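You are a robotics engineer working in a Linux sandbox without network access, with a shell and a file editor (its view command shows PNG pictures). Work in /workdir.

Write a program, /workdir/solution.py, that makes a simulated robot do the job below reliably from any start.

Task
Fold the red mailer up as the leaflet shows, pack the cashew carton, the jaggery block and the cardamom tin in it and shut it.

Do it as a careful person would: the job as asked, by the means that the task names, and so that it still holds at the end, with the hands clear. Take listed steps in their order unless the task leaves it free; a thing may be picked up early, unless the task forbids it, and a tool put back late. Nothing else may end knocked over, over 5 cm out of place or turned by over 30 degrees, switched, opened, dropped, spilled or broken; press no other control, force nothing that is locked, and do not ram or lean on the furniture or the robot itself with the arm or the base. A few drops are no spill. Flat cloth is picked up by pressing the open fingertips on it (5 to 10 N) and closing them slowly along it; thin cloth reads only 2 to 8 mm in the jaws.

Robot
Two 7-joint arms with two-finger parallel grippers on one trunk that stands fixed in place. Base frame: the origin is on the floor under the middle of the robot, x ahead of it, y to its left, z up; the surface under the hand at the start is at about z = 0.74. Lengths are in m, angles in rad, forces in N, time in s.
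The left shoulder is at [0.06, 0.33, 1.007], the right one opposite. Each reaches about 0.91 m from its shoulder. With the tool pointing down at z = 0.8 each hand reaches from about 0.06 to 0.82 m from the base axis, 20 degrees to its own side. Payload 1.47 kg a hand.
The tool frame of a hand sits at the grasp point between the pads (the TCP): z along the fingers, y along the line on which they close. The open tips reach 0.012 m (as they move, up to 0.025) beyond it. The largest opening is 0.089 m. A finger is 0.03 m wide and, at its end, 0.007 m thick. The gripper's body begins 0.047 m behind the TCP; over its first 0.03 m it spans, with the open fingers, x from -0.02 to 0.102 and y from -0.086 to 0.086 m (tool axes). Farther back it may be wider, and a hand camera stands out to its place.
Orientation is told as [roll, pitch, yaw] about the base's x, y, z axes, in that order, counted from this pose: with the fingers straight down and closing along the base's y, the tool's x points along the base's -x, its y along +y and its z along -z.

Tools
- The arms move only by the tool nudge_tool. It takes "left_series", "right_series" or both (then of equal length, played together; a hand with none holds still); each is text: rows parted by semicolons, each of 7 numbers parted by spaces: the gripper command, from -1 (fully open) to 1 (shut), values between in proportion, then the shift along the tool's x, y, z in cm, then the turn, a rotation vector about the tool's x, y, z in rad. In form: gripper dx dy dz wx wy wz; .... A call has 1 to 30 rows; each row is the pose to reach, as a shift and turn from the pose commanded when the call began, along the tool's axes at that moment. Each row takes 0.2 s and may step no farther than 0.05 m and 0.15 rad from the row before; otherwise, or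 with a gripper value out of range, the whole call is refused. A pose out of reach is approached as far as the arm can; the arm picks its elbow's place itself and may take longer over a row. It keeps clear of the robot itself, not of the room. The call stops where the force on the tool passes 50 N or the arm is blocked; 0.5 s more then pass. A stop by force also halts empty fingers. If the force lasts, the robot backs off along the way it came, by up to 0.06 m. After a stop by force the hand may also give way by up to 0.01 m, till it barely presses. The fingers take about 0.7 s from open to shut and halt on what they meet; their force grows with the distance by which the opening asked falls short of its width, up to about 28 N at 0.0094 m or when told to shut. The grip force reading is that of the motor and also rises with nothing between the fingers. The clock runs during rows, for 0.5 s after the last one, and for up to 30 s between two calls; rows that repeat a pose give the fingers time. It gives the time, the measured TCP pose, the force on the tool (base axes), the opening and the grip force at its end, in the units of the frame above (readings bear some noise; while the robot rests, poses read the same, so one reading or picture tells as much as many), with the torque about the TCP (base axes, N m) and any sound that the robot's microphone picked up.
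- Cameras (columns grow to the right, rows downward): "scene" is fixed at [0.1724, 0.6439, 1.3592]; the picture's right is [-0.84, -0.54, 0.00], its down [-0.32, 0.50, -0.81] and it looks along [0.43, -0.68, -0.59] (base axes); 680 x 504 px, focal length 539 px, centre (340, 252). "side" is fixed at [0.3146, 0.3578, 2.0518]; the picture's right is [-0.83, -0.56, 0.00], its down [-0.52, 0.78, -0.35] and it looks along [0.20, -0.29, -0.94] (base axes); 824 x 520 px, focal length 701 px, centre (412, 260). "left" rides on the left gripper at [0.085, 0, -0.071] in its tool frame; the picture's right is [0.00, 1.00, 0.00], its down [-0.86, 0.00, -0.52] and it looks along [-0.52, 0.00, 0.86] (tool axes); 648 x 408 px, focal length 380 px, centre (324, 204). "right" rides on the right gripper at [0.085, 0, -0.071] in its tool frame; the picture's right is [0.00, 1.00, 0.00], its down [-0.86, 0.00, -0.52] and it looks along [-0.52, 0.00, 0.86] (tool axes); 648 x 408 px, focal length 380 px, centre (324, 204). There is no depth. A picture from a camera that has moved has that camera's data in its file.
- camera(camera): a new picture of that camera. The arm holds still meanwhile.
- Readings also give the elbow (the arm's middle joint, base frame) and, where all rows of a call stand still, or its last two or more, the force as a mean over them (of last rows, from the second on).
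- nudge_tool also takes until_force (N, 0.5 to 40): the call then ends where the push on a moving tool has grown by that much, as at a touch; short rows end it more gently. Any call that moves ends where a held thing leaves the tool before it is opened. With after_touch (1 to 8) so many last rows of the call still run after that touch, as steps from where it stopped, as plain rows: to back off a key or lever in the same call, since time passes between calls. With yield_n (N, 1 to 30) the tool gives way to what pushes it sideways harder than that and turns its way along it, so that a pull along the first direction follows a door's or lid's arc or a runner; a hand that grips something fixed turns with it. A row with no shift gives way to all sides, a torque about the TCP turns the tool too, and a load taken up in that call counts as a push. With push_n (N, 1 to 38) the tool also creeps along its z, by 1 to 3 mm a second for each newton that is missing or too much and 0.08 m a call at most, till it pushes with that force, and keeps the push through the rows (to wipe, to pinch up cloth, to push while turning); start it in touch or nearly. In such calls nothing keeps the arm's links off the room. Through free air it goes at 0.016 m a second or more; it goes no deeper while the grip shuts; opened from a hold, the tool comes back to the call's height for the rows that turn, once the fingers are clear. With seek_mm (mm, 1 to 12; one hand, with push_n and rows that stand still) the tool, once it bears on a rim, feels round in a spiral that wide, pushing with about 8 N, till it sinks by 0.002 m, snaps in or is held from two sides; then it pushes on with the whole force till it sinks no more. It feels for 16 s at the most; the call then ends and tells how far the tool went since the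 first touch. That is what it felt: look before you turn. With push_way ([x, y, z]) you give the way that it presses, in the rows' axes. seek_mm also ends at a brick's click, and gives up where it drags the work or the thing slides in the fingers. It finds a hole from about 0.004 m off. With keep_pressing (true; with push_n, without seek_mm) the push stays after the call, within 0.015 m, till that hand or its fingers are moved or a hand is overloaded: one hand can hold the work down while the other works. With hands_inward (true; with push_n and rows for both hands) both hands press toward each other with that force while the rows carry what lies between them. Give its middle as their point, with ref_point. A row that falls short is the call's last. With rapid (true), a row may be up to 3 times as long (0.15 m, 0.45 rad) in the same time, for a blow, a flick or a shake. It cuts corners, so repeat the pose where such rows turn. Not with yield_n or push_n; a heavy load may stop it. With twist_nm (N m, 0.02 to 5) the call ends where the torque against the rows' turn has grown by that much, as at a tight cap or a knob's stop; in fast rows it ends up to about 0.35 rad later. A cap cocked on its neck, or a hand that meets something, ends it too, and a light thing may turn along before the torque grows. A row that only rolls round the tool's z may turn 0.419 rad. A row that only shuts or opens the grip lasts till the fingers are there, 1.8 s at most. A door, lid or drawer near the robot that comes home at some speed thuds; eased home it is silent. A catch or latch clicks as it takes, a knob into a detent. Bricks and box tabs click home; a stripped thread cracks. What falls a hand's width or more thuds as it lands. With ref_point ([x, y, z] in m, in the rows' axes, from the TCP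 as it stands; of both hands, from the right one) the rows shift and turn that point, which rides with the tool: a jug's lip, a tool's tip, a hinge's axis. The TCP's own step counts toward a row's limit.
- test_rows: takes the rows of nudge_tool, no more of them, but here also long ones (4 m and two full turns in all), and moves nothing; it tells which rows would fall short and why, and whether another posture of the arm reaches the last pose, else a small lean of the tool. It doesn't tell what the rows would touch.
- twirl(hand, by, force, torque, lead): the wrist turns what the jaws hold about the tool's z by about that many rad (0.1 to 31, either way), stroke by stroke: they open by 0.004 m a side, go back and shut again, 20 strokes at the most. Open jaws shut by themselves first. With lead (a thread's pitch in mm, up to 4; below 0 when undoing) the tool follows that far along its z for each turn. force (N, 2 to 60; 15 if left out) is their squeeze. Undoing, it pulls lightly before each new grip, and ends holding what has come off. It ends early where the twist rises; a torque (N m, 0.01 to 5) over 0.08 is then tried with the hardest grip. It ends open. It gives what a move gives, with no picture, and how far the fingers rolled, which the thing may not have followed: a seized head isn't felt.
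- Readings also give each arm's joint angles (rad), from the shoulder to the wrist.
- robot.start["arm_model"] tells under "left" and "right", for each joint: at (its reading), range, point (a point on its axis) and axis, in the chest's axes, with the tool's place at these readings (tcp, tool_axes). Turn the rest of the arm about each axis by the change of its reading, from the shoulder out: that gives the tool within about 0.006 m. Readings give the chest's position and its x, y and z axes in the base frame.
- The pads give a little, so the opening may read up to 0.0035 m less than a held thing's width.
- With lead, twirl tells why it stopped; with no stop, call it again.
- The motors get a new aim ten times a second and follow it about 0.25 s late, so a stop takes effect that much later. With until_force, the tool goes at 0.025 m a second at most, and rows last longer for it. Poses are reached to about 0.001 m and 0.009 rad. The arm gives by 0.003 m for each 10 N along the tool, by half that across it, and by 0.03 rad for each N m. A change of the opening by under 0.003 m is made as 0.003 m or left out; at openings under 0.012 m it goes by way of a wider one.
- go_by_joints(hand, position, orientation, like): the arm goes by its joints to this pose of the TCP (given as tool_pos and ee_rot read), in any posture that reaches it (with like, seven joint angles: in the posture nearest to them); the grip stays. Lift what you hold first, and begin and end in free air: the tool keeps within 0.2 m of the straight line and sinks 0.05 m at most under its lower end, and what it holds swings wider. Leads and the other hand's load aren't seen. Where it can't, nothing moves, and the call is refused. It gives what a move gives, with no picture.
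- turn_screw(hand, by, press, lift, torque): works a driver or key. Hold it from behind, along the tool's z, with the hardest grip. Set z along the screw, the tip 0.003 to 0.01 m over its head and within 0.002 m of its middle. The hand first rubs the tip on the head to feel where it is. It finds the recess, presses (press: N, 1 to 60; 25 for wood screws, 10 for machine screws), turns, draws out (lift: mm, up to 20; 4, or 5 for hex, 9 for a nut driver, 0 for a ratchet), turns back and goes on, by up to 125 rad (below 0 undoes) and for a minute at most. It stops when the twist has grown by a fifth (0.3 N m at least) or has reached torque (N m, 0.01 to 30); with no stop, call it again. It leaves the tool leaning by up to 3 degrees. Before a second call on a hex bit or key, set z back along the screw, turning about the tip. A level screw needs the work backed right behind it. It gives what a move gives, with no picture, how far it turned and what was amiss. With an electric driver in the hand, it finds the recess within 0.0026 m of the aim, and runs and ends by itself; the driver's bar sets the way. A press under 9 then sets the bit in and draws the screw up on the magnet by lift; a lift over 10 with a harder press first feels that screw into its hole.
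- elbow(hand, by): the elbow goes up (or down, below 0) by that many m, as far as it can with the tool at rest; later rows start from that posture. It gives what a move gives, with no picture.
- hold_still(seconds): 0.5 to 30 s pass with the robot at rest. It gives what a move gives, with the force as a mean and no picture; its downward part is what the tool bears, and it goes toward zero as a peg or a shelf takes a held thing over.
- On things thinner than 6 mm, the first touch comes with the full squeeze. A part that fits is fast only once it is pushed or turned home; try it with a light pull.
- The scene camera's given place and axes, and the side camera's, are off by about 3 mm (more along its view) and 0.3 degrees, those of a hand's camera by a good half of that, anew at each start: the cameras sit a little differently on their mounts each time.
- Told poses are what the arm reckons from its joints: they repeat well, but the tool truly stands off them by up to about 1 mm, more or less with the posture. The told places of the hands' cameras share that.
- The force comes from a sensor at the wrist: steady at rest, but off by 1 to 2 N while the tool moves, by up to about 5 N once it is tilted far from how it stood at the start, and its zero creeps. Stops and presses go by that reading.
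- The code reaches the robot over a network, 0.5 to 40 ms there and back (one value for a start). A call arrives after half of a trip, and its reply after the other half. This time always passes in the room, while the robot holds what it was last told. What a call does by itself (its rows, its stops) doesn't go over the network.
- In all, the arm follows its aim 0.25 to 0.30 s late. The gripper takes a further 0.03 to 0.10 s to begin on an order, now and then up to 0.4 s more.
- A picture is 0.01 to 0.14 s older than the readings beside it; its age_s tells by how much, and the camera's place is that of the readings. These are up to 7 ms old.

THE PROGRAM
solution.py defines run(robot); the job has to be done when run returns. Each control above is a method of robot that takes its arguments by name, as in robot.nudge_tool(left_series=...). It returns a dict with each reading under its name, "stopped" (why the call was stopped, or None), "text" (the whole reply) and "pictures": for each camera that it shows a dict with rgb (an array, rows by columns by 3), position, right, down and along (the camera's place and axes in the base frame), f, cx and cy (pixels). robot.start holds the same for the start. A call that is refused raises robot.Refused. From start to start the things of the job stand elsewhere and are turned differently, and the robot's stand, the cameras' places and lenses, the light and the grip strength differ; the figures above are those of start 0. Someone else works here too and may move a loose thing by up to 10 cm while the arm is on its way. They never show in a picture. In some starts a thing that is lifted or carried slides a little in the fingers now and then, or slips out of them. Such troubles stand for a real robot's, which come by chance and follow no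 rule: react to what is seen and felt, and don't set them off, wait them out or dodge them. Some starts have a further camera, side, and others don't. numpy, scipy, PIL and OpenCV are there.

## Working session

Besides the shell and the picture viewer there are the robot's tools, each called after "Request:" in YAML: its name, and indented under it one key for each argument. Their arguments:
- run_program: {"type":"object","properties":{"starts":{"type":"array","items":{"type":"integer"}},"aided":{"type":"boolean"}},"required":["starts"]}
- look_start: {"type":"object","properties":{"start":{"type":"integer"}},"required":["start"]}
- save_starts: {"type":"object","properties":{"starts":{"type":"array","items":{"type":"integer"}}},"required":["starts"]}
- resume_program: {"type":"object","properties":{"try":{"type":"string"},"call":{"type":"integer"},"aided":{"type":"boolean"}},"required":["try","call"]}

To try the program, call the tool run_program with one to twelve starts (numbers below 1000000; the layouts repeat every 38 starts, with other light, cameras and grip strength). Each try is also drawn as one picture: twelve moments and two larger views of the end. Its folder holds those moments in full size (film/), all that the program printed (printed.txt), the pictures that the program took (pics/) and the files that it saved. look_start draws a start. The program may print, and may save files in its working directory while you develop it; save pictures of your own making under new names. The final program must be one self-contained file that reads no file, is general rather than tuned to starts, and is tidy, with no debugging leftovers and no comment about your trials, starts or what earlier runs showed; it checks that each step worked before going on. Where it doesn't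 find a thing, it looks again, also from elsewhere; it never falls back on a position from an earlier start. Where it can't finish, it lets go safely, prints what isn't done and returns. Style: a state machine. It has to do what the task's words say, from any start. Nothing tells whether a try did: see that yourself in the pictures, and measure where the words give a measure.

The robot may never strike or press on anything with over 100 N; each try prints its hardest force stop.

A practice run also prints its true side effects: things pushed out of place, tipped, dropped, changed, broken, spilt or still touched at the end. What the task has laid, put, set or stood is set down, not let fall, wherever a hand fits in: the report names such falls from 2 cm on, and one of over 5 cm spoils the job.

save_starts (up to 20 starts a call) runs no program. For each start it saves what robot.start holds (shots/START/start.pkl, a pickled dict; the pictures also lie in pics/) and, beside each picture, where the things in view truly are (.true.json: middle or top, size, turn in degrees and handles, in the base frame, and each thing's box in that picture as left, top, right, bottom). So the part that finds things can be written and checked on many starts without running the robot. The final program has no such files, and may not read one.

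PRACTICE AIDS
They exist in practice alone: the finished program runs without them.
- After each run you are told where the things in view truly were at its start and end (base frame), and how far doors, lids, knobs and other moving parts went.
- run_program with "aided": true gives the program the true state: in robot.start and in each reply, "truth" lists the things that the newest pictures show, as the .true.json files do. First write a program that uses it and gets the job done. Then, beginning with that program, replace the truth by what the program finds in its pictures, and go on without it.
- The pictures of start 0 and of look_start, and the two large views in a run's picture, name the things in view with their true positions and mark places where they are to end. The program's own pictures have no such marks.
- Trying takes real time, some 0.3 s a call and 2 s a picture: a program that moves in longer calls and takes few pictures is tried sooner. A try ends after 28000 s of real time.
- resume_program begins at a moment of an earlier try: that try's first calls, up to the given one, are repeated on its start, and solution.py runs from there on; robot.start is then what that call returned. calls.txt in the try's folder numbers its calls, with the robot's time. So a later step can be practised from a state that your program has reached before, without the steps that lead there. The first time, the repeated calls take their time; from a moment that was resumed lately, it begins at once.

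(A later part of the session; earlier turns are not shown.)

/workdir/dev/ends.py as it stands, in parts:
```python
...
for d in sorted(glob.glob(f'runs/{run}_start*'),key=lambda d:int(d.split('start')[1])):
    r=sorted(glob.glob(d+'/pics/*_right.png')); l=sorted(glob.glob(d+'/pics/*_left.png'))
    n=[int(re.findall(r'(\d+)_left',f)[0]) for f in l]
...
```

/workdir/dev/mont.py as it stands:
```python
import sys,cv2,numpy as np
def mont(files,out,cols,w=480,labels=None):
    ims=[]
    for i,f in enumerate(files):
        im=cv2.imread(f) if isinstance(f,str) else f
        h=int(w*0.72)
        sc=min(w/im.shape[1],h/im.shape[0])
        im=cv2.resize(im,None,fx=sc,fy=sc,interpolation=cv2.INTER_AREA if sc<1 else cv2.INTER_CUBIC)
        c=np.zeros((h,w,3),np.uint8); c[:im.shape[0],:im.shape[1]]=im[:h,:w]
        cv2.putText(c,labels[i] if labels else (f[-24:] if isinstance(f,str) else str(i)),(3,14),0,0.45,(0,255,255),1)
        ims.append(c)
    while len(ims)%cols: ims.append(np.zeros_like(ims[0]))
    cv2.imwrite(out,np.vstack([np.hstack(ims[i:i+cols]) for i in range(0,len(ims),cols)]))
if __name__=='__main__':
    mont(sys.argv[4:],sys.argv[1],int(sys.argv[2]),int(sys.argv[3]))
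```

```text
truly, at the end (base frame, m): red mailer middle [0.555, 0.239, 0.741], turned -86.0 degrees; red mailer left wall top middle [0.549, 0.329, 0.81], turned to 87.5 degrees (shut 90.0, open 0.0); red mailer left lid wing middle [0.55, 0.321, 0.782], turned to 89.1 degrees (shut 90.0, open 0.0); red mailer left outer wall middle [0.549, 0.332, 0.776], turned to 89.6 degrees (shut 90.0, open 0.0); red mailer left inner wall middle [0.549, 0.325, 0.776], turned to 91.9 degrees (shut 90.0, open 0.0); red mailer right wall top middle [0.561, 0.149, 0.81], turned to 83.4 degrees (shut 90.0, open 0.0); red mailer lid middle [0.555, 0.239, 0.807], turned to 91.2 degrees (shut 90.0, open 0.0); red mailer right front ear middle [0.528, 0.147, 0.775], turned to 89.5 degrees (shut 90.0, open 0.0); red mailer right lid wing middle [0.561, 0.157, 0.782], turned to 89.1 degrees (shut 90.0, open 0.0); red mailer right inner wall middle [0.56, 0.153, 0.777], turned to 96.0 degrees (shut 90.0, open 0.0); red mailer right outer wall middle [0.561, 0.146, 0.776], turned to 89.6 degrees (shut 90.0, open 0.0); red mailer tuck flap middle [0.499, 0.235, 0.774], turned to 88.5 degrees (shut 90.0, open 0.0); red mailer front wall middle [0.496, 0.235, 0.775], turned to 89.2 degrees (shut 90.0, open 0.0); red mailer back wall middle [0.613, 0.243, 0.776], turned to 91.1 degrees (shut 90.0, open 0.0); blue napkin middle [0.743, 0.619, 0.754], its own corners [[0.764, 0.649, 0.741], [0.818, 0.597, 0.742], [0.79, 0.567, 0.749], [0.651, 0.701, 0.741]], 33% lying open; goods board middle [0.683, -0.138, 0.744], turned -13.0 degrees
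truly, parts that move: red mailer front wall turns from 90 (shut) to 0 (open) degrees: 0 at the start, 0 to 137.3 on the way, 89.2 at the end; red mailer right front ear turns from 90 (shut) to 0 (open) degrees: -0 at the start, -5 to 152.5 on the way, 89.5 at the end; red mailer left front ear turns from 90 (shut) to 0 (open) degrees: -0 at the start, -5 to 152.1 on the way, 89.5 at the end; red mailer right outer wall turns from 90 (shut) to 0 (open) degrees: -0 at the start, -0.2 to 90.4 on the way, 89.6 at the end; red mailer left outer wall turns from 90 (shut) to 0 (open) degrees: -0 at the start, -0 to 90.4 on the way, 89.6 at the end; red mailer right wall top turns from 90 (shut) to 0 (open) degrees: 0 at the start, -2.6 to 88.2 on the way, 83.4 at the end; red mailer left wall top turns from 90 (shut) to 0 (open) degrees: 0 at the start, -2.7 to 88.8 on the way, 87.5 at the end; red mailer back wall turns from 90 (shut) to 0 (open) degrees: -0 at the start, -0 to 91.1 on the way, 91.1 at the end
The mailer is folded, packed and shut.

start 19511: the program ran to its end; ended at 747 s after 390 calls; force stops 0; side effects: none; picture: runs/071_start19511/film.png
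truly, at the start (base frame, m): red mailer middle [0.52, 0.193, 0.741], turned -111.0 degrees; cashew carton middle [0.608, -0.226, 0.758], turned -97.0 degrees; red mailer inside top [0.523, 0.192, 0.743], turned -111.0 degrees; jaggery block middle [0.513, -0.219, 0.758], turned -90.0 degrees; cardamom tin middle [0.703, -0.234, 0.758], turned -94.0 degrees; goods board middle [0.608, -0.226, 0.744], turned -94.0 degrees; red mailer right front ear middle [0.393, 0.117, 0.741], turned to -0.0 degrees (shut 90.0, open 0.0); red mailer right outer wall middle [0.474, 0.074, 0.741], turned to -0.0 degrees (shut 90.0, open 0.0); red mailer front wall middle [0.433, 0.226, 0.741], turned to 0.0 degrees (shut 90.0, open 0.0); red mailer right wall top middle [0.461, 0.039, 0.741], turned to 0.0 degrees (shut 90.0, open 0.0); red mailer right inner wall middle [0.448, 0.005, 0.741], turned to 0.0 degrees (shut 90.0, open 0.0); red mailer right back ear middle [0.564, 0.052, 0.741], turned to 0.0 degrees (shut 90.0, open 0.0); red mailer left front ear middle [0.475, 0.334, 0.741], turned to -0.0 degrees (shut 90.0, open 0.0); red mailer back wall middle [0.607, 0.16, 0.741], turned to -0.0 degrees (shut 90.0, open 0.0); red mailer left outer wall middle [0.565, 0.312, 0.741], turned to -0.0 degrees (shut 90.0, open 0.0); red mailer right lid wing middle [0.654, 0.027, 0.741], turned to 0.0 degrees (shut 90.0, open 0.0)
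truly, at the end (base frame, m): red mailer middle [0.545, 0.078, 0.741], turned -85.0 degrees; red mailer left wall top middle [0.538, 0.168, 0.81], turned to 84.3 degrees (shut 90.0, open 0.0); red mailer left lid wing middle [0.539, 0.16, 0.782], turned to 89.1 degrees (shut 90.0, open 0.0); red mailer left outer wall middle [0.537, 0.171, 0.776], turned to 89.6 degrees (shut 90.0, open 0.0); red mailer left inner wall middle [0.538, 0.164, 0.777], turned to 95.1 degrees (shut 90.0, open 0.0); red mailer left front ear middle [0.505, 0.165, 0.775], turned to 89.5 degrees (shut 90.0, open 0.0); red mailer right wall top middle [0.553, -0.012, 0.81], turned to 87.3 degrees (shut 90.0, open 0.0); red mailer lid middle [0.546, 0.078, 0.807], turned to 91.2 degrees (shut 90.0, open 0.0); red mailer right front ear middle [0.52, -0.015, 0.775], turned to 89.5 degrees (shut 90.0, open 0.0); red mailer right lid wing middle [0.554, -0.004, 0.782], turned to 89.0 degrees (shut 90.0, open 0.0); red mailer right inner wall middle [0.553, -0.008, 0.776], turned to 92.3 degrees (shut 90.0, open 0.0); red mailer right outer wall middle [0.554, -0.015, 0.776], turned to 89.6 degrees (shut 90.0, open 0.0); red mailer back wall middle [0.604, 0.083, 0.776], turned to 91.1 degrees (shut 90.0, open 0.0); red mailer tuck flap middle [0.489, 0.073, 0.774], turned to 88.4 degrees (shut 90.0, open 0.0); red mailer front wall middle [0.486, 0.073, 0.775], turned to 89.2 degrees (shut 90.0, open 0.0); goods board middle [0.608, -0.226, 0.744], turned -94.0 degrees
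truly, parts that move: red mailer right front ear turns from 90 (shut) to 0 (open) degrees: -0 at the start, -6.3 to 152.8 on the way, 89.5 at the end; red mailer right outer wall turns from 90 (shut) to 0 (open) degrees: -0 at the start, -0.3 to 90.4 on the way, 89.6 at the end; red mailer front wall turns from 90 (shut) to 0 (open) degrees: 0 at the start, 0 to 138 on the way, 89.2 at the end; red mailer right wall top turns from 90 (shut) to 0 (open) degrees: 0 at the start, -2.8 to 91.4 on the way, 87.3 at the end; red mailer right inner wall turns from 90 (shut) to 0 (open) degrees: 0 at the start, 0 to 139.9 on the way, 92.3 at the end; red mailer right back ear turns from 90 (shut) to 0 (open) degrees: 0 at the start, -7.1 to 148.9 on the way, 89.5 at the end; red mailer left front ear turns from 90 (shut) to 0 (open) degrees: -0 at the start, -6.3 to 152.7 on the way, 89.5 at the end; red mailer back wall turns from 90 (shut) to 0 (open) degrees: -0 at the start, -0 to 91.1 on the way, 91.1 at the end
The mailer is folded, packed and shut.

start 20538: the program ran to its end; ended at 735 s after 396 calls; force stops 0; side effects: none; picture: runs/071_start20538/film.png
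truly, at the start (base frame, m): red mailer middle [0.506, 0.081, 0.741], turned -89.0 degrees; cashew carton middle [0.507, -0.341, 0.758], turned -28.0 degrees; red mailer inside top [0.51, 0.081, 0.743], turned -89.0 degrees; jaggery block middle [0.466, -0.427, 0.758], turned -21.0 degrees; cardamom tin middle [0.548, -0.255, 0.758], turned -25.0 degrees; red mailer front wall middle [0.413, 0.079, 0.741], turned to 0.0 degrees (shut 90.0, open 0.0); red mailer right front ear middle [0.417, -0.037, 0.741], turned to -0.0 degrees (shut 90.0, open 0.0); red mailer right outer wall middle [0.509, -0.046, 0.741], turned to -0.0 degrees (shut 90.0, open 0.0); red mailer right wall top middle [0.51, -0.084, 0.741], turned to 0.0 degrees (shut 90.0, open 0.0); red mailer back wall middle [0.599, 0.083, 0.741], turned to -0.0 degrees (shut 90.0, open 0.0); red mailer right back ear middle [0.6, -0.033, 0.741], turned to 0.0 degrees (shut 90.0, open 0.0); red mailer left front ear middle [0.411, 0.195, 0.741], turned to -0.0 degrees (shut 90.0, open 0.0); red mailer left outer wall middle [0.503, 0.209, 0.741], turned to -0.0 degrees (shut 90.0, open 0.0); red mailer right inner wall middle [0.511, -0.12, 0.741], turned to 0.0 degrees (shut 90.0, open 0.0); red mailer left back ear middle [0.595, 0.2, 0.741], turned to 0.0 degrees (shut 90.0, open 0.0); red mailer left wall top middle [0.502, 0.246, 0.741], turned to 0.0 degrees (shut 90.0, open 0.0)
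truly, at the end (base frame, m): red mailer middle [0.546, 0.078, 0.741], turned -86.0 degrees; red mailer left wall top middle [0.54, 0.168, 0.81], turned to 89.1 degrees (shut 90.0, open 0.0); red mailer left lid wing middle [0.542, 0.161, 0.782], turned to 89.1 degrees (shut 90.0, open 0.0); red mailer left outer wall middle [0.54, 0.172, 0.776], turned to 89.6 degrees (shut 90.0, open 0.0); red mailer left inner wall middle [0.541, 0.164, 0.776], turned to 90.3 degrees (shut 90.0, open 0.0); red mailer right wall top middle [0.553, -0.012, 0.81], turned to 85.3 degrees (shut 90.0, open 0.0); red mailer lid middle [0.547, 0.078, 0.807], turned to 91.2 degrees (shut 90.0, open 0.0); red mailer right lid wing middle [0.553, -0.004, 0.782], turned to 89.1 degrees (shut 90.0, open 0.0); red mailer right front ear middle [0.52, -0.014, 0.775], turned to 89.5 degrees (shut 90.0, open 0.0); red mailer right inner wall middle [0.552, -0.008, 0.777], turned to 94.1 degrees (shut 90.0, open 0.0); red mailer right outer wall middle [0.553, -0.015, 0.776], turned to 89.6 degrees (shut 90.0, open 0.0); red mailer back wall middle [0.605, 0.082, 0.776], turned to 91.1 degrees (shut 90.0, open 0.0); red mailer tuck flap middle [0.49, 0.074, 0.774], turned to 88.5 degrees (shut 90.0, open 0.0); red mailer front wall middle [0.487, 0.074, 0.775], turned to 89.2 degrees (shut 90.0, open 0.0); blue napkin middle [0.742, 0.469, 0.754], its own corners [[0.764, 0.5, 0.741], [0.817, 0.448, 0.742], [0.79, 0.417, 0.749], [0.65, 0.552, 0.741]], 33% lying open; goods board middle [0.507, -0.341, 0.744], turned -25.0 degrees
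truly, parts that move: red mailer front wall turns from 90 (shut) to 0 (open) degrees: 0 at the start, 0 to 138.7 on the way, 89.2 at the end; red mailer right front ear turns from 90 (shut) to 0 (open) degrees: -0 at the start, -7.7 to 153.2 on the way, 89.5 at the end; red mailer right outer wall turns from 90 (shut) to 0 (open) degrees: -0 at the start, -0.3 to 90.5 on the way, 89.6 at the end; red mailer right wall top turns from 90 (shut) to 0 (open) degrees: 0 at the start, -2.7 to 89.5 on the way, 85.3 at the end; red mailer back wall turns from 90 (shut) to 0 (open) degrees: -0 at the start, -0 to 91.1 on the way, 91.1 at the end; red mailer right back ear turns from 90 (shut) to 0 (open) degrees: 0 at the start, -7.5 to 149.1 on the way, 89.5 at the end; red mailer left front ear turns from 90 (shut) to 0 (open) degrees: -0 at the start, -7.7 to 152.6 on the way, 89.5 at the end; red mailer left outer wall turns from 90 (shut) to 0 (open) degrees: -0 at the start, -0 to 90.5 on the way, 89.6 at the end
The mailer is folded, packed and shut.

start 21565: the program ran to its end; ended at 864 s after 465 calls; force stops 0; side effects: none; picture: runs/071_start21565/film.png
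truly, at the start (base frame, m): red mailer middle [0.563, 0.185, 0.741], turned -89.0 degrees; cashew carton middle [0.741, -0.207, 0.758], turned -87.0 degrees; red mailer inside top [0.567, 0.185, 0.743], turned -89.0 degrees; jaggery block middle [0.647, -0.216, 0.758], turned -80.0 degrees; cardamom tin middle [0.836, -0.197, 0.758], turned -84.0 degrees; red mailer front wall middle [0.47, 0.183, 0.741], turned to 0.0 degrees (shut 90.0, open 0.0); red mailer left front ear middle [0.468, 0.299, 0.741], turned to -0.0 degrees (shut 90.0, open 0.0); red mailer right front ear middle [0.474, 0.067, 0.741], turned to -0.0 degrees (shut 90.0, open 0.0); red mailer left outer wall middle [0.56, 0.313, 0.741], turned to -0.0 degrees (shut 90.0, open 0.0); red mailer right outer wall middle [0.566, 0.058, 0.741], turned to -0.0 degrees (shut 90.0, open 0.0); red mailer left wall top middle [0.559, 0.35, 0.741], turned to 0.0 degrees (shut 90.0, open 0.0); red mailer right inner wall middle [0.568, -0.016, 0.741], turned to 0.0 degrees (shut 90.0, open 0.0); red mailer right wall top middle [0.567, 0.02, 0.741], turned to 0.0 degrees (shut 90.0, open 0.0); red mailer back wall middle [0.656, 0.188, 0.741], turned to -0.0 degrees (shut 90.0, open 0.0); red mailer left inner wall middle [0.558, 0.387, 0.741], turned to 0.0 degrees (shut 90.0, open 0.0); red mailer left back ear middle [0.651, 0.304, 0.741], turned to 0.0 degrees (shut 90.0, open 0.0)
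truly, at the end (base frame, m): red mailer middle [0.562, 0.084, 0.741], turned -86.0 degrees; red mailer left wall top middle [0.555, 0.174, 0.81], turned to 80.1 degrees (shut 90.0, open 0.0); red mailer left lid wing middle [0.557, 0.167, 0.782], turned to 89.1 degrees (shut 90.0, open 0.0); red mailer left outer wall middle [0.555, 0.178, 0.776], turned to 89.7 degrees (shut 90.0, open 0.0); red mailer left inner wall middle [0.555, 0.17, 0.777], turned to 99.3 degrees (shut 90.0, open 0.0); red mailer right wall top middle [0.569, -0.006, 0.81], turned to 83.5 degrees (shut 90.0, open 0.0); red mailer lid middle [0.562, 0.084, 0.807], turned to 91.2 degrees (shut 90.0, open 0.0); red mailer right front ear middle [0.536, -0.008, 0.775], turned to 89.5 degrees (shut 90.0, open 0.0); red mailer right lid wing middle [0.569, 0.002, 0.782], turned to 89.1 degrees (shut 90.0, open 0.0); red mailer tuck flap middle [0.506, 0.08, 0.774], turned to 88.4 degrees (shut 90.0, open 0.0); red mailer front wall middle [0.503, 0.08, 0.775], turned to 89.2 degrees (shut 90.0, open 0.0); red mailer right inner wall middle [0.569, -0.002, 0.777], turned to 95.8 degrees (shut 90.0, open 0.0); red mailer right outer wall middle [0.569, -0.009, 0.776], turned to 89.6 degrees (shut 90.0, open 0.0); red mailer back wall middle [0.62, 0.089, 0.776], turned to 91.1 degrees (shut 90.0, open 0.0); goods board middle [0.741, -0.207, 0.744], turned -84.0 degrees
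truly, parts that move: red mailer front wall turns from 90 (shut) to 0 (open) degrees: 0 at the start, 0 to 136.7 on the way, 89.2 at the end; red mailer left front ear turns from 90 (shut) to 0 (open) degrees: -0 at the start, -4.1 to 151.7 on the way, 89.5 at the end; red mailer right front ear turns from 90 (shut) to 0 (open) degrees: -0 at the start, -4.1 to 153.3 on the way, 89.5 at the end; red mailer left outer wall turns from 90 (shut) to 0 (open) degrees: -0 at the start, -0 to 90.5 on the way, 89.7 at the end; red mailer right outer wall turns from 90 (shut) to 0 (open) degrees: -0 at the start, -0.4 to 90.5 on the way, 89.6 at the end; red mailer left wall top turns from 90 (shut) to 0 (open) degrees: 0 at the start, -2.8 to 81.3 on the way, 80.1 at the end; red mailer right inner wall turns from 90 (shut) to 0 (open) degrees: 0 at the start, 0 to 140.7 on the way, 95.8 at the end; red mailer right wall top turns from 90 (shut) to 0 (open) degrees: 0 at the start, -2.6 to 87.9 on the way, 83.5 at the end
pack: what the hand held slipped out
The mailer is folded, packed and shut.

start 22592: the program ran to its end; ended at 738 s after 405 calls; force stops 0; side effects: none; picture: runs/071_start22592/film.png
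truly, at the start (base frame, m): red mailer middle [0.564, 0.195, 0.741], turned -111.0 degrees; cashew carton middle [0.696, -0.124, 0.758], turned -79.0 degrees; red mailer inside top [0.568, 0.193, 0.743], turned -111.0 degrees; jaggery block middle [0.604, -0.146, 0.758], turned -72.0 degrees; cardamom tin middle [0.789, -0.101, 0.758], turned -76.0 degrees; red mailer right front ear middle [0.437, 0.119, 0.741], turned to -0.0 degrees (shut 90.0, open 0.0); red mailer right inner wall middle [0.492, 0.006, 0.741], turned to 0.0 degrees (shut 90.0, open 0.0); red mailer front wall middle [0.477, 0.228, 0.741], turned to 0.0 degrees (shut 90.0, open 0.0); red mailer right outer wall middle [0.519, 0.075, 0.741], turned to -0.0 degrees (shut 90.0, open 0.0); red mailer right wall top middle [0.505, 0.04, 0.741], turned to 0.0 degrees (shut 90.0, open 0.0); red mailer left front ear middle [0.52, 0.336, 0.741], turned to -0.0 degrees (shut 90.0, open 0.0); goods board middle [0.696, -0.124, 0.744], turned -76.0 degrees; red mailer right back ear middle [0.608, 0.053, 0.741], turned to 0.0 degrees (shut 90.0, open 0.0); red mailer back wall middle [0.651, 0.161, 0.741], turned to -0.0 degrees (shut 90.0, open 0.0); red mailer left outer wall middle [0.609, 0.314, 0.741], turned to -0.0 degrees (shut 90.0, open 0.0); red mailer left wall top middle [0.623, 0.349, 0.741], turned to 0.0 degrees (shut 90.0, open 0.0)
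truly, at the end (base frame, m): red mailer middle [0.556, 0.151, 0.741], turned -86.0 degrees; red mailer left wall top middle [0.549, 0.241, 0.81], turned to 84.3 degrees (shut 90.0, open 0.0); red mailer left lid wing middle [0.55, 0.234, 0.782], turned to 89.1 degrees (shut 90.0, open 0.0); red mailer left outer wall middle [0.549, 0.245, 0.776], turned to 89.6 degrees (shut 90.0, open 0.0); red mailer left inner wall middle [0.549, 0.238, 0.777], turned to 95.0 degrees (shut 90.0, open 0.0); red mailer right wall top middle [0.562, 0.062, 0.81], turned to 82.4 degrees (shut 90.0, open 0.0); red mailer lid middle [0.556, 0.152, 0.807], turned to 91.2 degrees (shut 90.0, open 0.0); red mailer right front ear middle [0.529, 0.059, 0.775], turned to 89.5 degrees (shut 90.0, open 0.0); red mailer right lid wing middle [0.563, 0.069, 0.782], turned to 89.1 degrees (shut 90.0, open 0.0); red mailer right inner wall middle [0.562, 0.065, 0.777], turned to 97.0 degrees (shut 90.0, open 0.0); red mailer right outer wall middle [0.563, 0.058, 0.776], turned to 89.6 degrees (shut 90.0, open 0.0); red mailer tuck flap middle [0.499, 0.147, 0.774], turned to 88.5 degrees (shut 90.0, open 0.0); red mailer front wall middle [0.496, 0.147, 0.775], turned to 89.2 degrees (shut 90.0, open 0.0); red mailer back wall middle [0.614, 0.156, 0.776], turned to 91.1 degrees (shut 90.0, open 0.0); goods board middle [0.696, -0.124, 0.744], turned -76.0 degrees; blue napkin middle [0.792, 0.619, 0.754], its own corners [[0.814, 0.65, 0.741], [0.867, 0.598, 0.742], [0.84, 0.567, 0.749], [0.7, 0.702, 0.741]], 33% lying open
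truly, parts that move: red mailer right front ear turns from 90 (shut) to 0 (open) degrees: -0 at the start, -5.1 to 152.8 on the way, 89.5 at the end; red mailer right inner wall turns from 90 (shut) to 0 (open) degrees: 0 at the start, 0 to 140.9 on the way, 97 at the end; red mailer front wall turns from 90 (shut) to 0 (open) degrees: 0 at the start, 0 to 137.3 on the way, 89.2 at the end; red mailer right outer wall turns from 90 (shut) to 0 (open) degrees: -0 at the start, -0 to 90.4 on the way, 89.6 at the end; red mailer right wall top turns from 90 (shut) to 0 (open) degrees: 0 at the start, -2.7 to 86.7 on the way, 82.4 at the end; red mailer left front ear turns from 90 (shut) to 0 (open) degrees: -0 at the start, -5.1 to 152.8 on the way, 89.5 at the end; red mailer right back ear turns from 90 (shut) to 0 (open) degrees: 0 at the start, 0 to 148.4 on the way, 89.5 at the end; red mailer back wall turns from 90 (shut) to 0 (open) degrees: -0 at the start, -0 to 91.1 on the way, 91.1 at the end
The mailer is folded, packed and shut.

start 23619: the program ran to its end; ended at 742 s after 388 calls; force stops 0; side effects: none; picture: runs/071_start23619/film.png
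truly, at the start (base frame, m): red mailer middle [0.498, 0.155, 0.741], turned -61.0 degrees; cashew carton middle [0.504, -0.258, 0.758], turned 32.0 degrees; red mailer inside top [0.501, 0.157, 0.743], turned -61.0 degrees; jaggery block middle [0.558, -0.336, 0.758], turned 39.0 degrees; cardamom tin middle [0.45, -0.18, 0.758], turned 35.0 degrees; red mailer front wall middle [0.417, 0.11, 0.741], turned to 0.0 degrees (shut 90.0, open 0.0); red mailer left front ear middle [0.361, 0.212, 0.741], turned to -0.0 degrees (shut 90.0, open 0.0); red mailer left outer wall middle [0.436, 0.266, 0.741], turned to -0.0 degrees (shut 90.0, open 0.0); red mailer right front ear middle [0.474, 0.009, 0.741], turned to -0.0 degrees (shut 90.0, open 0.0); red mailer back wall middle [0.579, 0.2, 0.741], turned to -0.0 degrees (shut 90.0, open 0.0); red mailer right outer wall middle [0.56, 0.043, 0.741], turned to -0.0 degrees (shut 90.0, open 0.0); red mailer left wall top middle [0.418, 0.299, 0.741], turned to 0.0 degrees (shut 90.0, open 0.0); red mailer left back ear middle [0.521, 0.301, 0.741], turned to 0.0 degrees (shut 90.0, open 0.0); red mailer right wall top middle [0.578, 0.011, 0.741], turned to 0.0 degrees (shut 90.0, open 0.0); red mailer left inner wall middle [0.4, 0.331, 0.741], turned to 0.0 degrees (shut 90.0, open 0.0); red mailer right back ear middle [0.634, 0.098, 0.741], turned to 0.0 degrees (shut 90.0, open 0.0)
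truly, at the end (base frame, m): red mailer middle [0.546, 0.128, 0.741], turned -87.0 degrees; red mailer left wall top middle [0.541, 0.218, 0.81], turned to 84.2 degrees (shut 90.0, open 0.0); red mailer left lid wing middle [0.542, 0.21, 0.782], turned to 89.1 degrees (shut 90.0, open 0.0); red mailer left outer wall middle [0.54, 0.221, 0.776], turned to 89.6 degrees (shut 90.0, open 0.0); red mailer left inner wall middle [0.541, 0.214, 0.777], turned to 95.1 degrees (shut 90.0, open 0.0); red mailer left front ear middle [0.508, 0.216, 0.775], turned to 89.5 degrees (shut 90.0, open 0.0); red mailer right wall top middle [0.551, 0.038, 0.81], turned to 84.6 degrees (shut 90.0, open 0.0); red mailer lid middle [0.546, 0.128, 0.807], turned to 91.2 degrees (shut 90.0, open 0.0); red mailer right front ear middle [0.518, 0.036, 0.775], turned to 89.5 degrees (shut 90.0, open 0.0); red mailer right lid wing middle [0.551, 0.046, 0.782], turned to 89.1 degrees (shut 90.0, open 0.0); red mailer right inner wall middle [0.551, 0.042, 0.777], turned to 94.8 degrees (shut 90.0, open 0.0); red mailer right outer wall middle [0.551, 0.035, 0.776], turned to 89.6 degrees (shut 90.0, open 0.0); red mailer back wall middle [0.604, 0.131, 0.776], turned to 91.1 degrees (shut 90.0, open 0.0); red mailer tuck flap middle [0.489, 0.125, 0.774], turned to 88.4 degrees (shut 90.0, open 0.0); red mailer front wall middle [0.486, 0.125, 0.775], turned to 89.2 degrees (shut 90.0, open 0.0); goods board middle [0.504, -0.258, 0.744], turned 35.0 degrees
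truly, parts that move: red mailer front wall turns from 90 (shut) to 0 (open) degrees: 0 at the start, 0 to 137.7 on the way, 89.2 at the end; red mailer left front ear turns from 90 (shut) to 0 (open) degrees: -0 at the start, -5.7 to 152.8 on the way, 89.5 at the end; red mailer left outer wall turns from 90 (shut) to 0 (open) degrees: -0 at the start, -0 to 90.4 on the way, 89.6 at the end; red mailer right front ear turns from 90 (shut) to 0 (open) degrees: -0 at the start, -5.7 to 152.5 on the way, 89.5 at the end; red mailer back wall turns from 90 (shut) to 0 (open) degrees: -0 at the start, -0 to 91.1 on the way, 91.1 at the end; red mailer right outer wall turns from 90 (shut) to 0 (open) degrees: -0 at the start, -0.1 to 90.4 on the way, 89.6 at the end; red mailer left wall top turns from 90 (shut) to 0 (open) degrees: 0 at the start, -2.8 to 85.9 on the way, 84.2 at the end; red mailer left back ear turns from 90 (shut) to 0 (open) degrees: 0 at the start, -7.5 to 148 on the way, 89.5 at the end
The mailer is folded, packed and shut.

start 24646: the program ran to its end; ended at 753 s after 411 calls; force stops 0; side effects: none; picture: runs/071_start24646/film.png
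truly, at the start (base frame, m): red mailer middle [0.461, 0.23, 0.741], turned -60.0 degrees; cashew carton middle [0.586, -0.196, 0.758], turned -105.0 degrees; red mailer inside top [0.465, 0.232, 0.743], turned -60.0 degrees; jaggery block middle [0.493, -0.177, 0.758], turned -98.0 degrees; cardamom tin middle [0.679, -0.215, 0.758], turned -102.0 degrees; red mailer front wall middle [0.381, 0.183, 0.741], turned to 0.0 degrees (shut 90.0, open 0.0); red mailer right front ear middle [0.441, 0.084, 0.741], turned to -0.0 degrees (shut 90.0, open 0.0); red mailer right outer wall middle [0.526, 0.12, 0.741], turned to -0.0 degrees (shut 90.0, open 0.0); red mailer left front ear middle [0.324, 0.284, 0.741], turned to -0.0 degrees (shut 90.0, open 0.0); red mailer back wall middle [0.542, 0.277, 0.741], turned to -0.0 degrees (shut 90.0, open 0.0); red mailer left outer wall middle [0.397, 0.34, 0.741], turned to -0.0 degrees (shut 90.0, open 0.0); red mailer right wall top middle [0.545, 0.088, 0.741], turned to 0.0 degrees (shut 90.0, open 0.0); red mailer right back ear middle [0.599, 0.176, 0.741], turned to 0.0 degrees (shut 90.0, open 0.0); red mailer left wall top middle [0.378, 0.373, 0.741], turned to 0.0 degrees (shut 90.0, open 0.0); red mailer left back ear middle [0.482, 0.377, 0.741], turned to 0.0 degrees (shut 90.0, open 0.0); red mailer right inner wall middle [0.563, 0.056, 0.741], turned to 0.0 degrees (shut 90.0, open 0.0)
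truly, at the end (base frame, m): red mailer middle [0.545, 0.13, 0.741], turned -86.0 degrees; red mailer left wall top middle [0.54, 0.22, 0.81], turned to 84.5 degrees (shut 90.0, open 0.0); red mailer left lid wing middle [0.541, 0.212, 0.782], turned to 89.1 degrees (shut 90.0, open 0.0); red mailer left outer wall middle [0.54, 0.223, 0.776], turned to 89.6 degrees (shut 90.0, open 0.0); red mailer left inner wall middle [0.54, 0.216, 0.777], turned to 94.8 degrees (shut 90.0, open 0.0); red mailer right wall top middle [0.551, 0.04, 0.81], turned to 83.3 degrees (shut 90.0, open 0.0); red mailer lid middle [0.546, 0.13, 0.807], turned to 91.2 degrees (shut 90.0, open 0.0); red mailer right lid wing middle [0.552, 0.047, 0.782], turned to 89.1 degrees (shut 90.0, open 0.0); red mailer right front ear middle [0.518, 0.038, 0.775], turned to 89.5 degrees (shut 90.0, open 0.0); red mailer right inner wall middle [0.551, 0.043, 0.777], turned to 96.1 degrees (shut 90.0, open 0.0); red mailer right outer wall middle [0.551, 0.036, 0.776], turned to 89.6 degrees (shut 90.0, open 0.0); red mailer back wall middle [0.604, 0.133, 0.776], turned to 91.1 degrees (shut 90.0, open 0.0); red mailer tuck flap middle [0.489, 0.126, 0.774], turned to 88.4 degrees (shut 90.0, open 0.0); red mailer front wall middle [0.486, 0.126, 0.775], turned to 89.2 degrees (shut 90.0, open 0.0); goods board middle [0.586, -0.196, 0.744], turned -102.0 degrees; blue napkin middle [0.692, 0.619, 0.754], its own corners [[0.714, 0.65, 0.741], [0.767, 0.598, 0.742], [0.74, 0.567, 0.749], [0.6, 0.702, 0.741]], 33% lying open
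truly, parts that move: red mailer front wall turns from 90 (shut) to 0 (open) degrees: 0 at the start, 0 to 138.7 on the way, 89.2 at the end; red mailer right front ear turns from 90 (shut) to 0 (open) degrees: -0 at the start, -7.8 to 151.9 on the way, 89.5 at the end; red mailer right outer wall turns from 90 (shut) to 0 (open) degrees: -0 at the start, -0.1 to 90.5 on the way, 89.6 at the end; red mailer left front ear turns from 90 (shut) to 0 (open) degrees: -0 at the start, -7.8 to 152 on the way, 89.5 at the end; red mailer back wall turns from 90 (shut) to 0 (open) degrees: -0 at the start, -0 to 91.1 on the way, 91.1 at the end; red mailer left outer wall turns from 90 (shut) to 0 (open) degrees: -0 at the start, -0 to 90.5 on the way, 89.6 at the end; red mailer right wall top turns from 90 (shut) to 0 (open) degrees: 0 at the start, -2.7 to 87.8 on the way, 83.3 at the end; red mailer right back ear turns from 90 (shut) to 0 (open) degrees: 0 at the start, -6.7 to 148.6 on the way, 89.5 at the end
The mailer is folded, packed and shut.
```

```bash
cd /workdir; d=runs/071_start13349; ls $d/pics/*_left.png | sed 's/.*\///; s/_left.png//' | tr '\n' ' '; echo; tail -75 $d/calls.txt | awk '{printf "%s:%s:%s  ", $1,$2,substr($4,1,3)}'; f=$(ls $d/pics/*.png | tail -16); python3 dev/mont.py /tmp/m.png 4 400 $f
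```

```text
000 003 010 019 042 060 069 084 100 118 140 166 187 194 228 239 258 277 299 311 326 346 361 373 389 413 425 438 453 
348:638.4:nud  349:640.5:nud  350:641.5:nud  351:646.0:nud  352:647.5:nud  353:649.7:nud  354:654.0:nud  355:656.0:nud  356:656.0:cam  357:656.1:cam  358:656.2:cam  359:656.3:cam  360:662.6:nud  361:666.2:nud  362:668.5:nud  363:671.4:nud  364:672.4:nud  365:673.1:nud  366:676.5:nud  367:678.9:nud  368:682.2:nud  369:683.2:nud  370:688.7:go_  371:691.2:nud  372:694.8:nud  373:696.4:nud  374:701.4:nud  375:705.9:hol  376:707.9:nud  377:709.6:nud  378:712.0:nud  379:712.0:cam  380:712.1:cam  381:712.2:cam  382:712.2:cam  383:717.5:nud  384:719.5:nud  385:724.6:nud  386:727.0:nud  387:730.0:nud  388:731.1:nud  389:731.8:nud  390:735.6:nud  391:735.6:cam  392:735.7:cam  393:735.8:cam  394:735.8:cam  395:740.8:nud  396:741.5:nud  397:742.9:nud  398:744.7:nud  399:745.5:nud  400:746.6:nud  401:748.6:go_  402:752.9:go_  403:756.6:nud  404:756.6:cam  405:756.7:cam  406:756.8:cam  407:756.9:cam  408:764.0:nud  409:766.6:nud  410:769.4:nud  411:770.9:nud  412:776.1:nud  413:778.1:nud  414:783.9:nud  415:787.9:nud  416:788.9:nud  417:789.7:nud  418:793.5:nud  419:793.5:cam  420:793.6:cam  421:793.6:cam  422:793.7:cam  
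```

View /tmp/m.png

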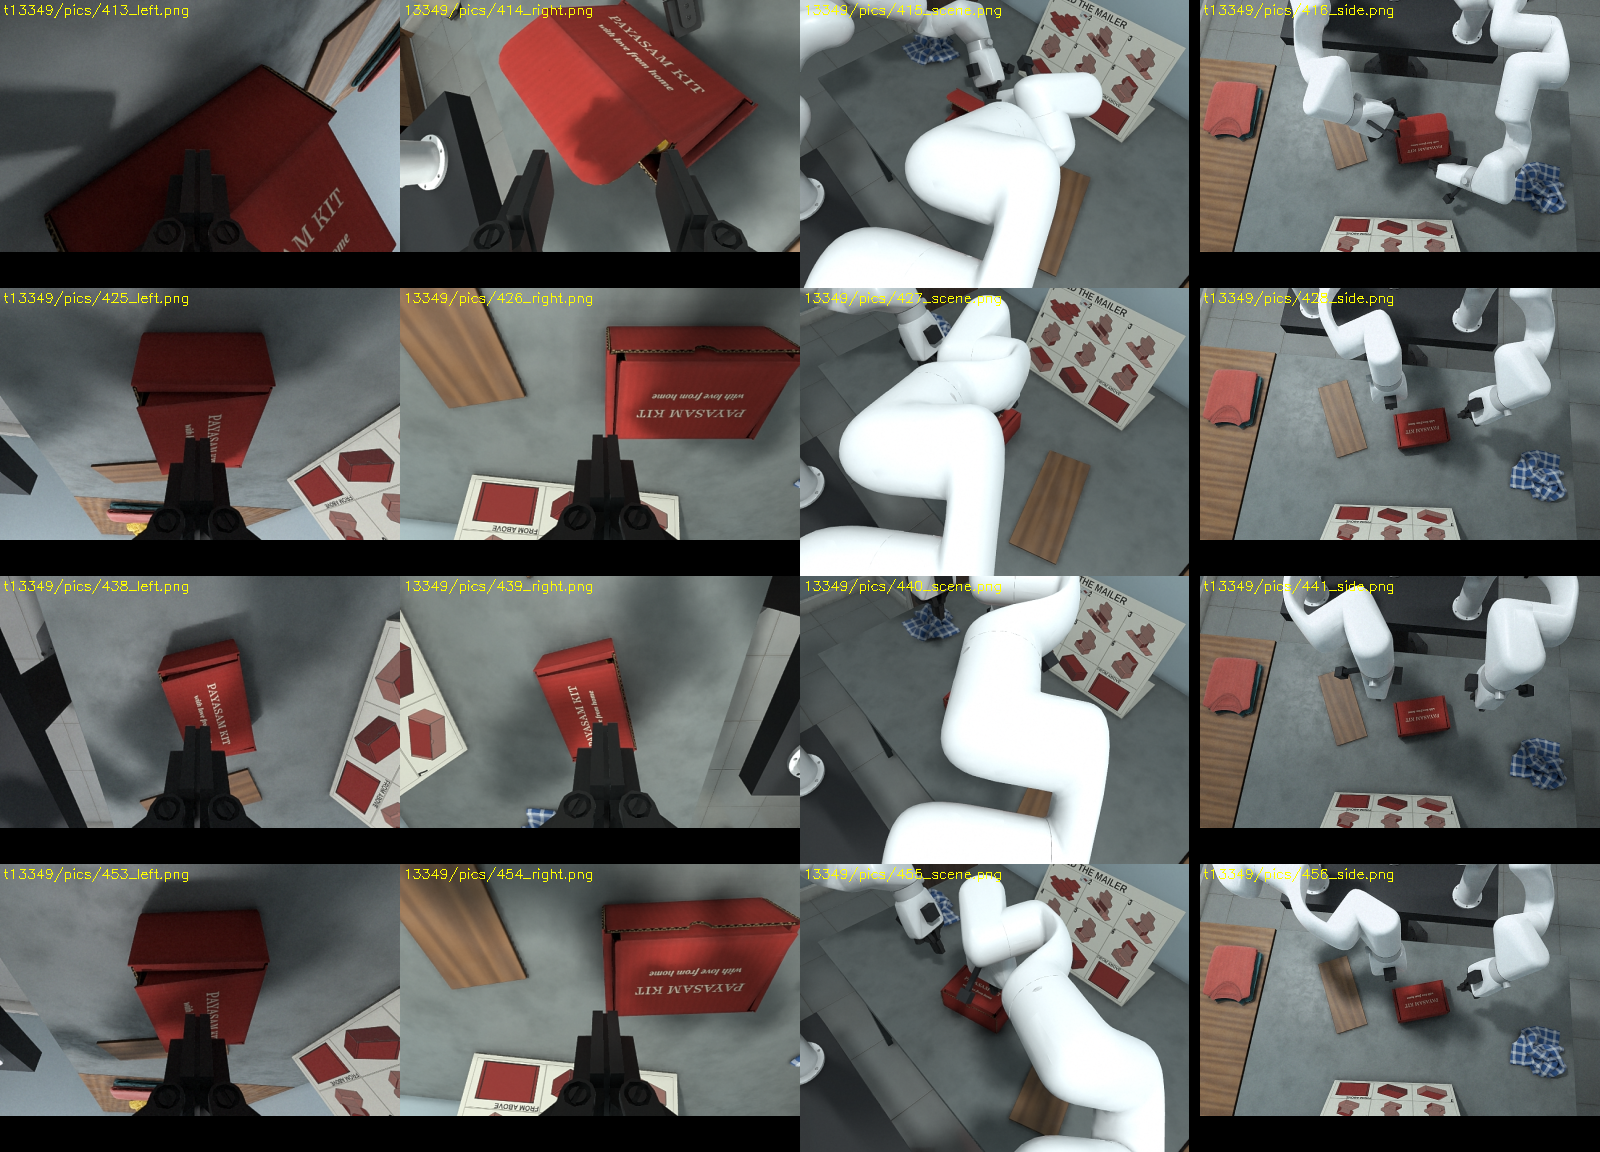

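```bash
cd /workdir && d=runs/071_start13349; ls $d/pics/*_right.png | sed 's/.*\///; s/_right.png//' | tr '\n' ' '; python3 dev/mont.py /tmp/m.png 3 520 $d/pics/{312,347,374}_right.png $d/pics/373_left.png $d/pics/{389_left,390_right,391_scene,392_side}.png $d/pics/414_right.png
```

```text
000 004 011 020 043 061 070 085 101 119 141 167 188 195 229 240 259 278 288 291 300 310 312 316 319 327 345 347 351 354 362 372 374 390 414 426 439 454 
```

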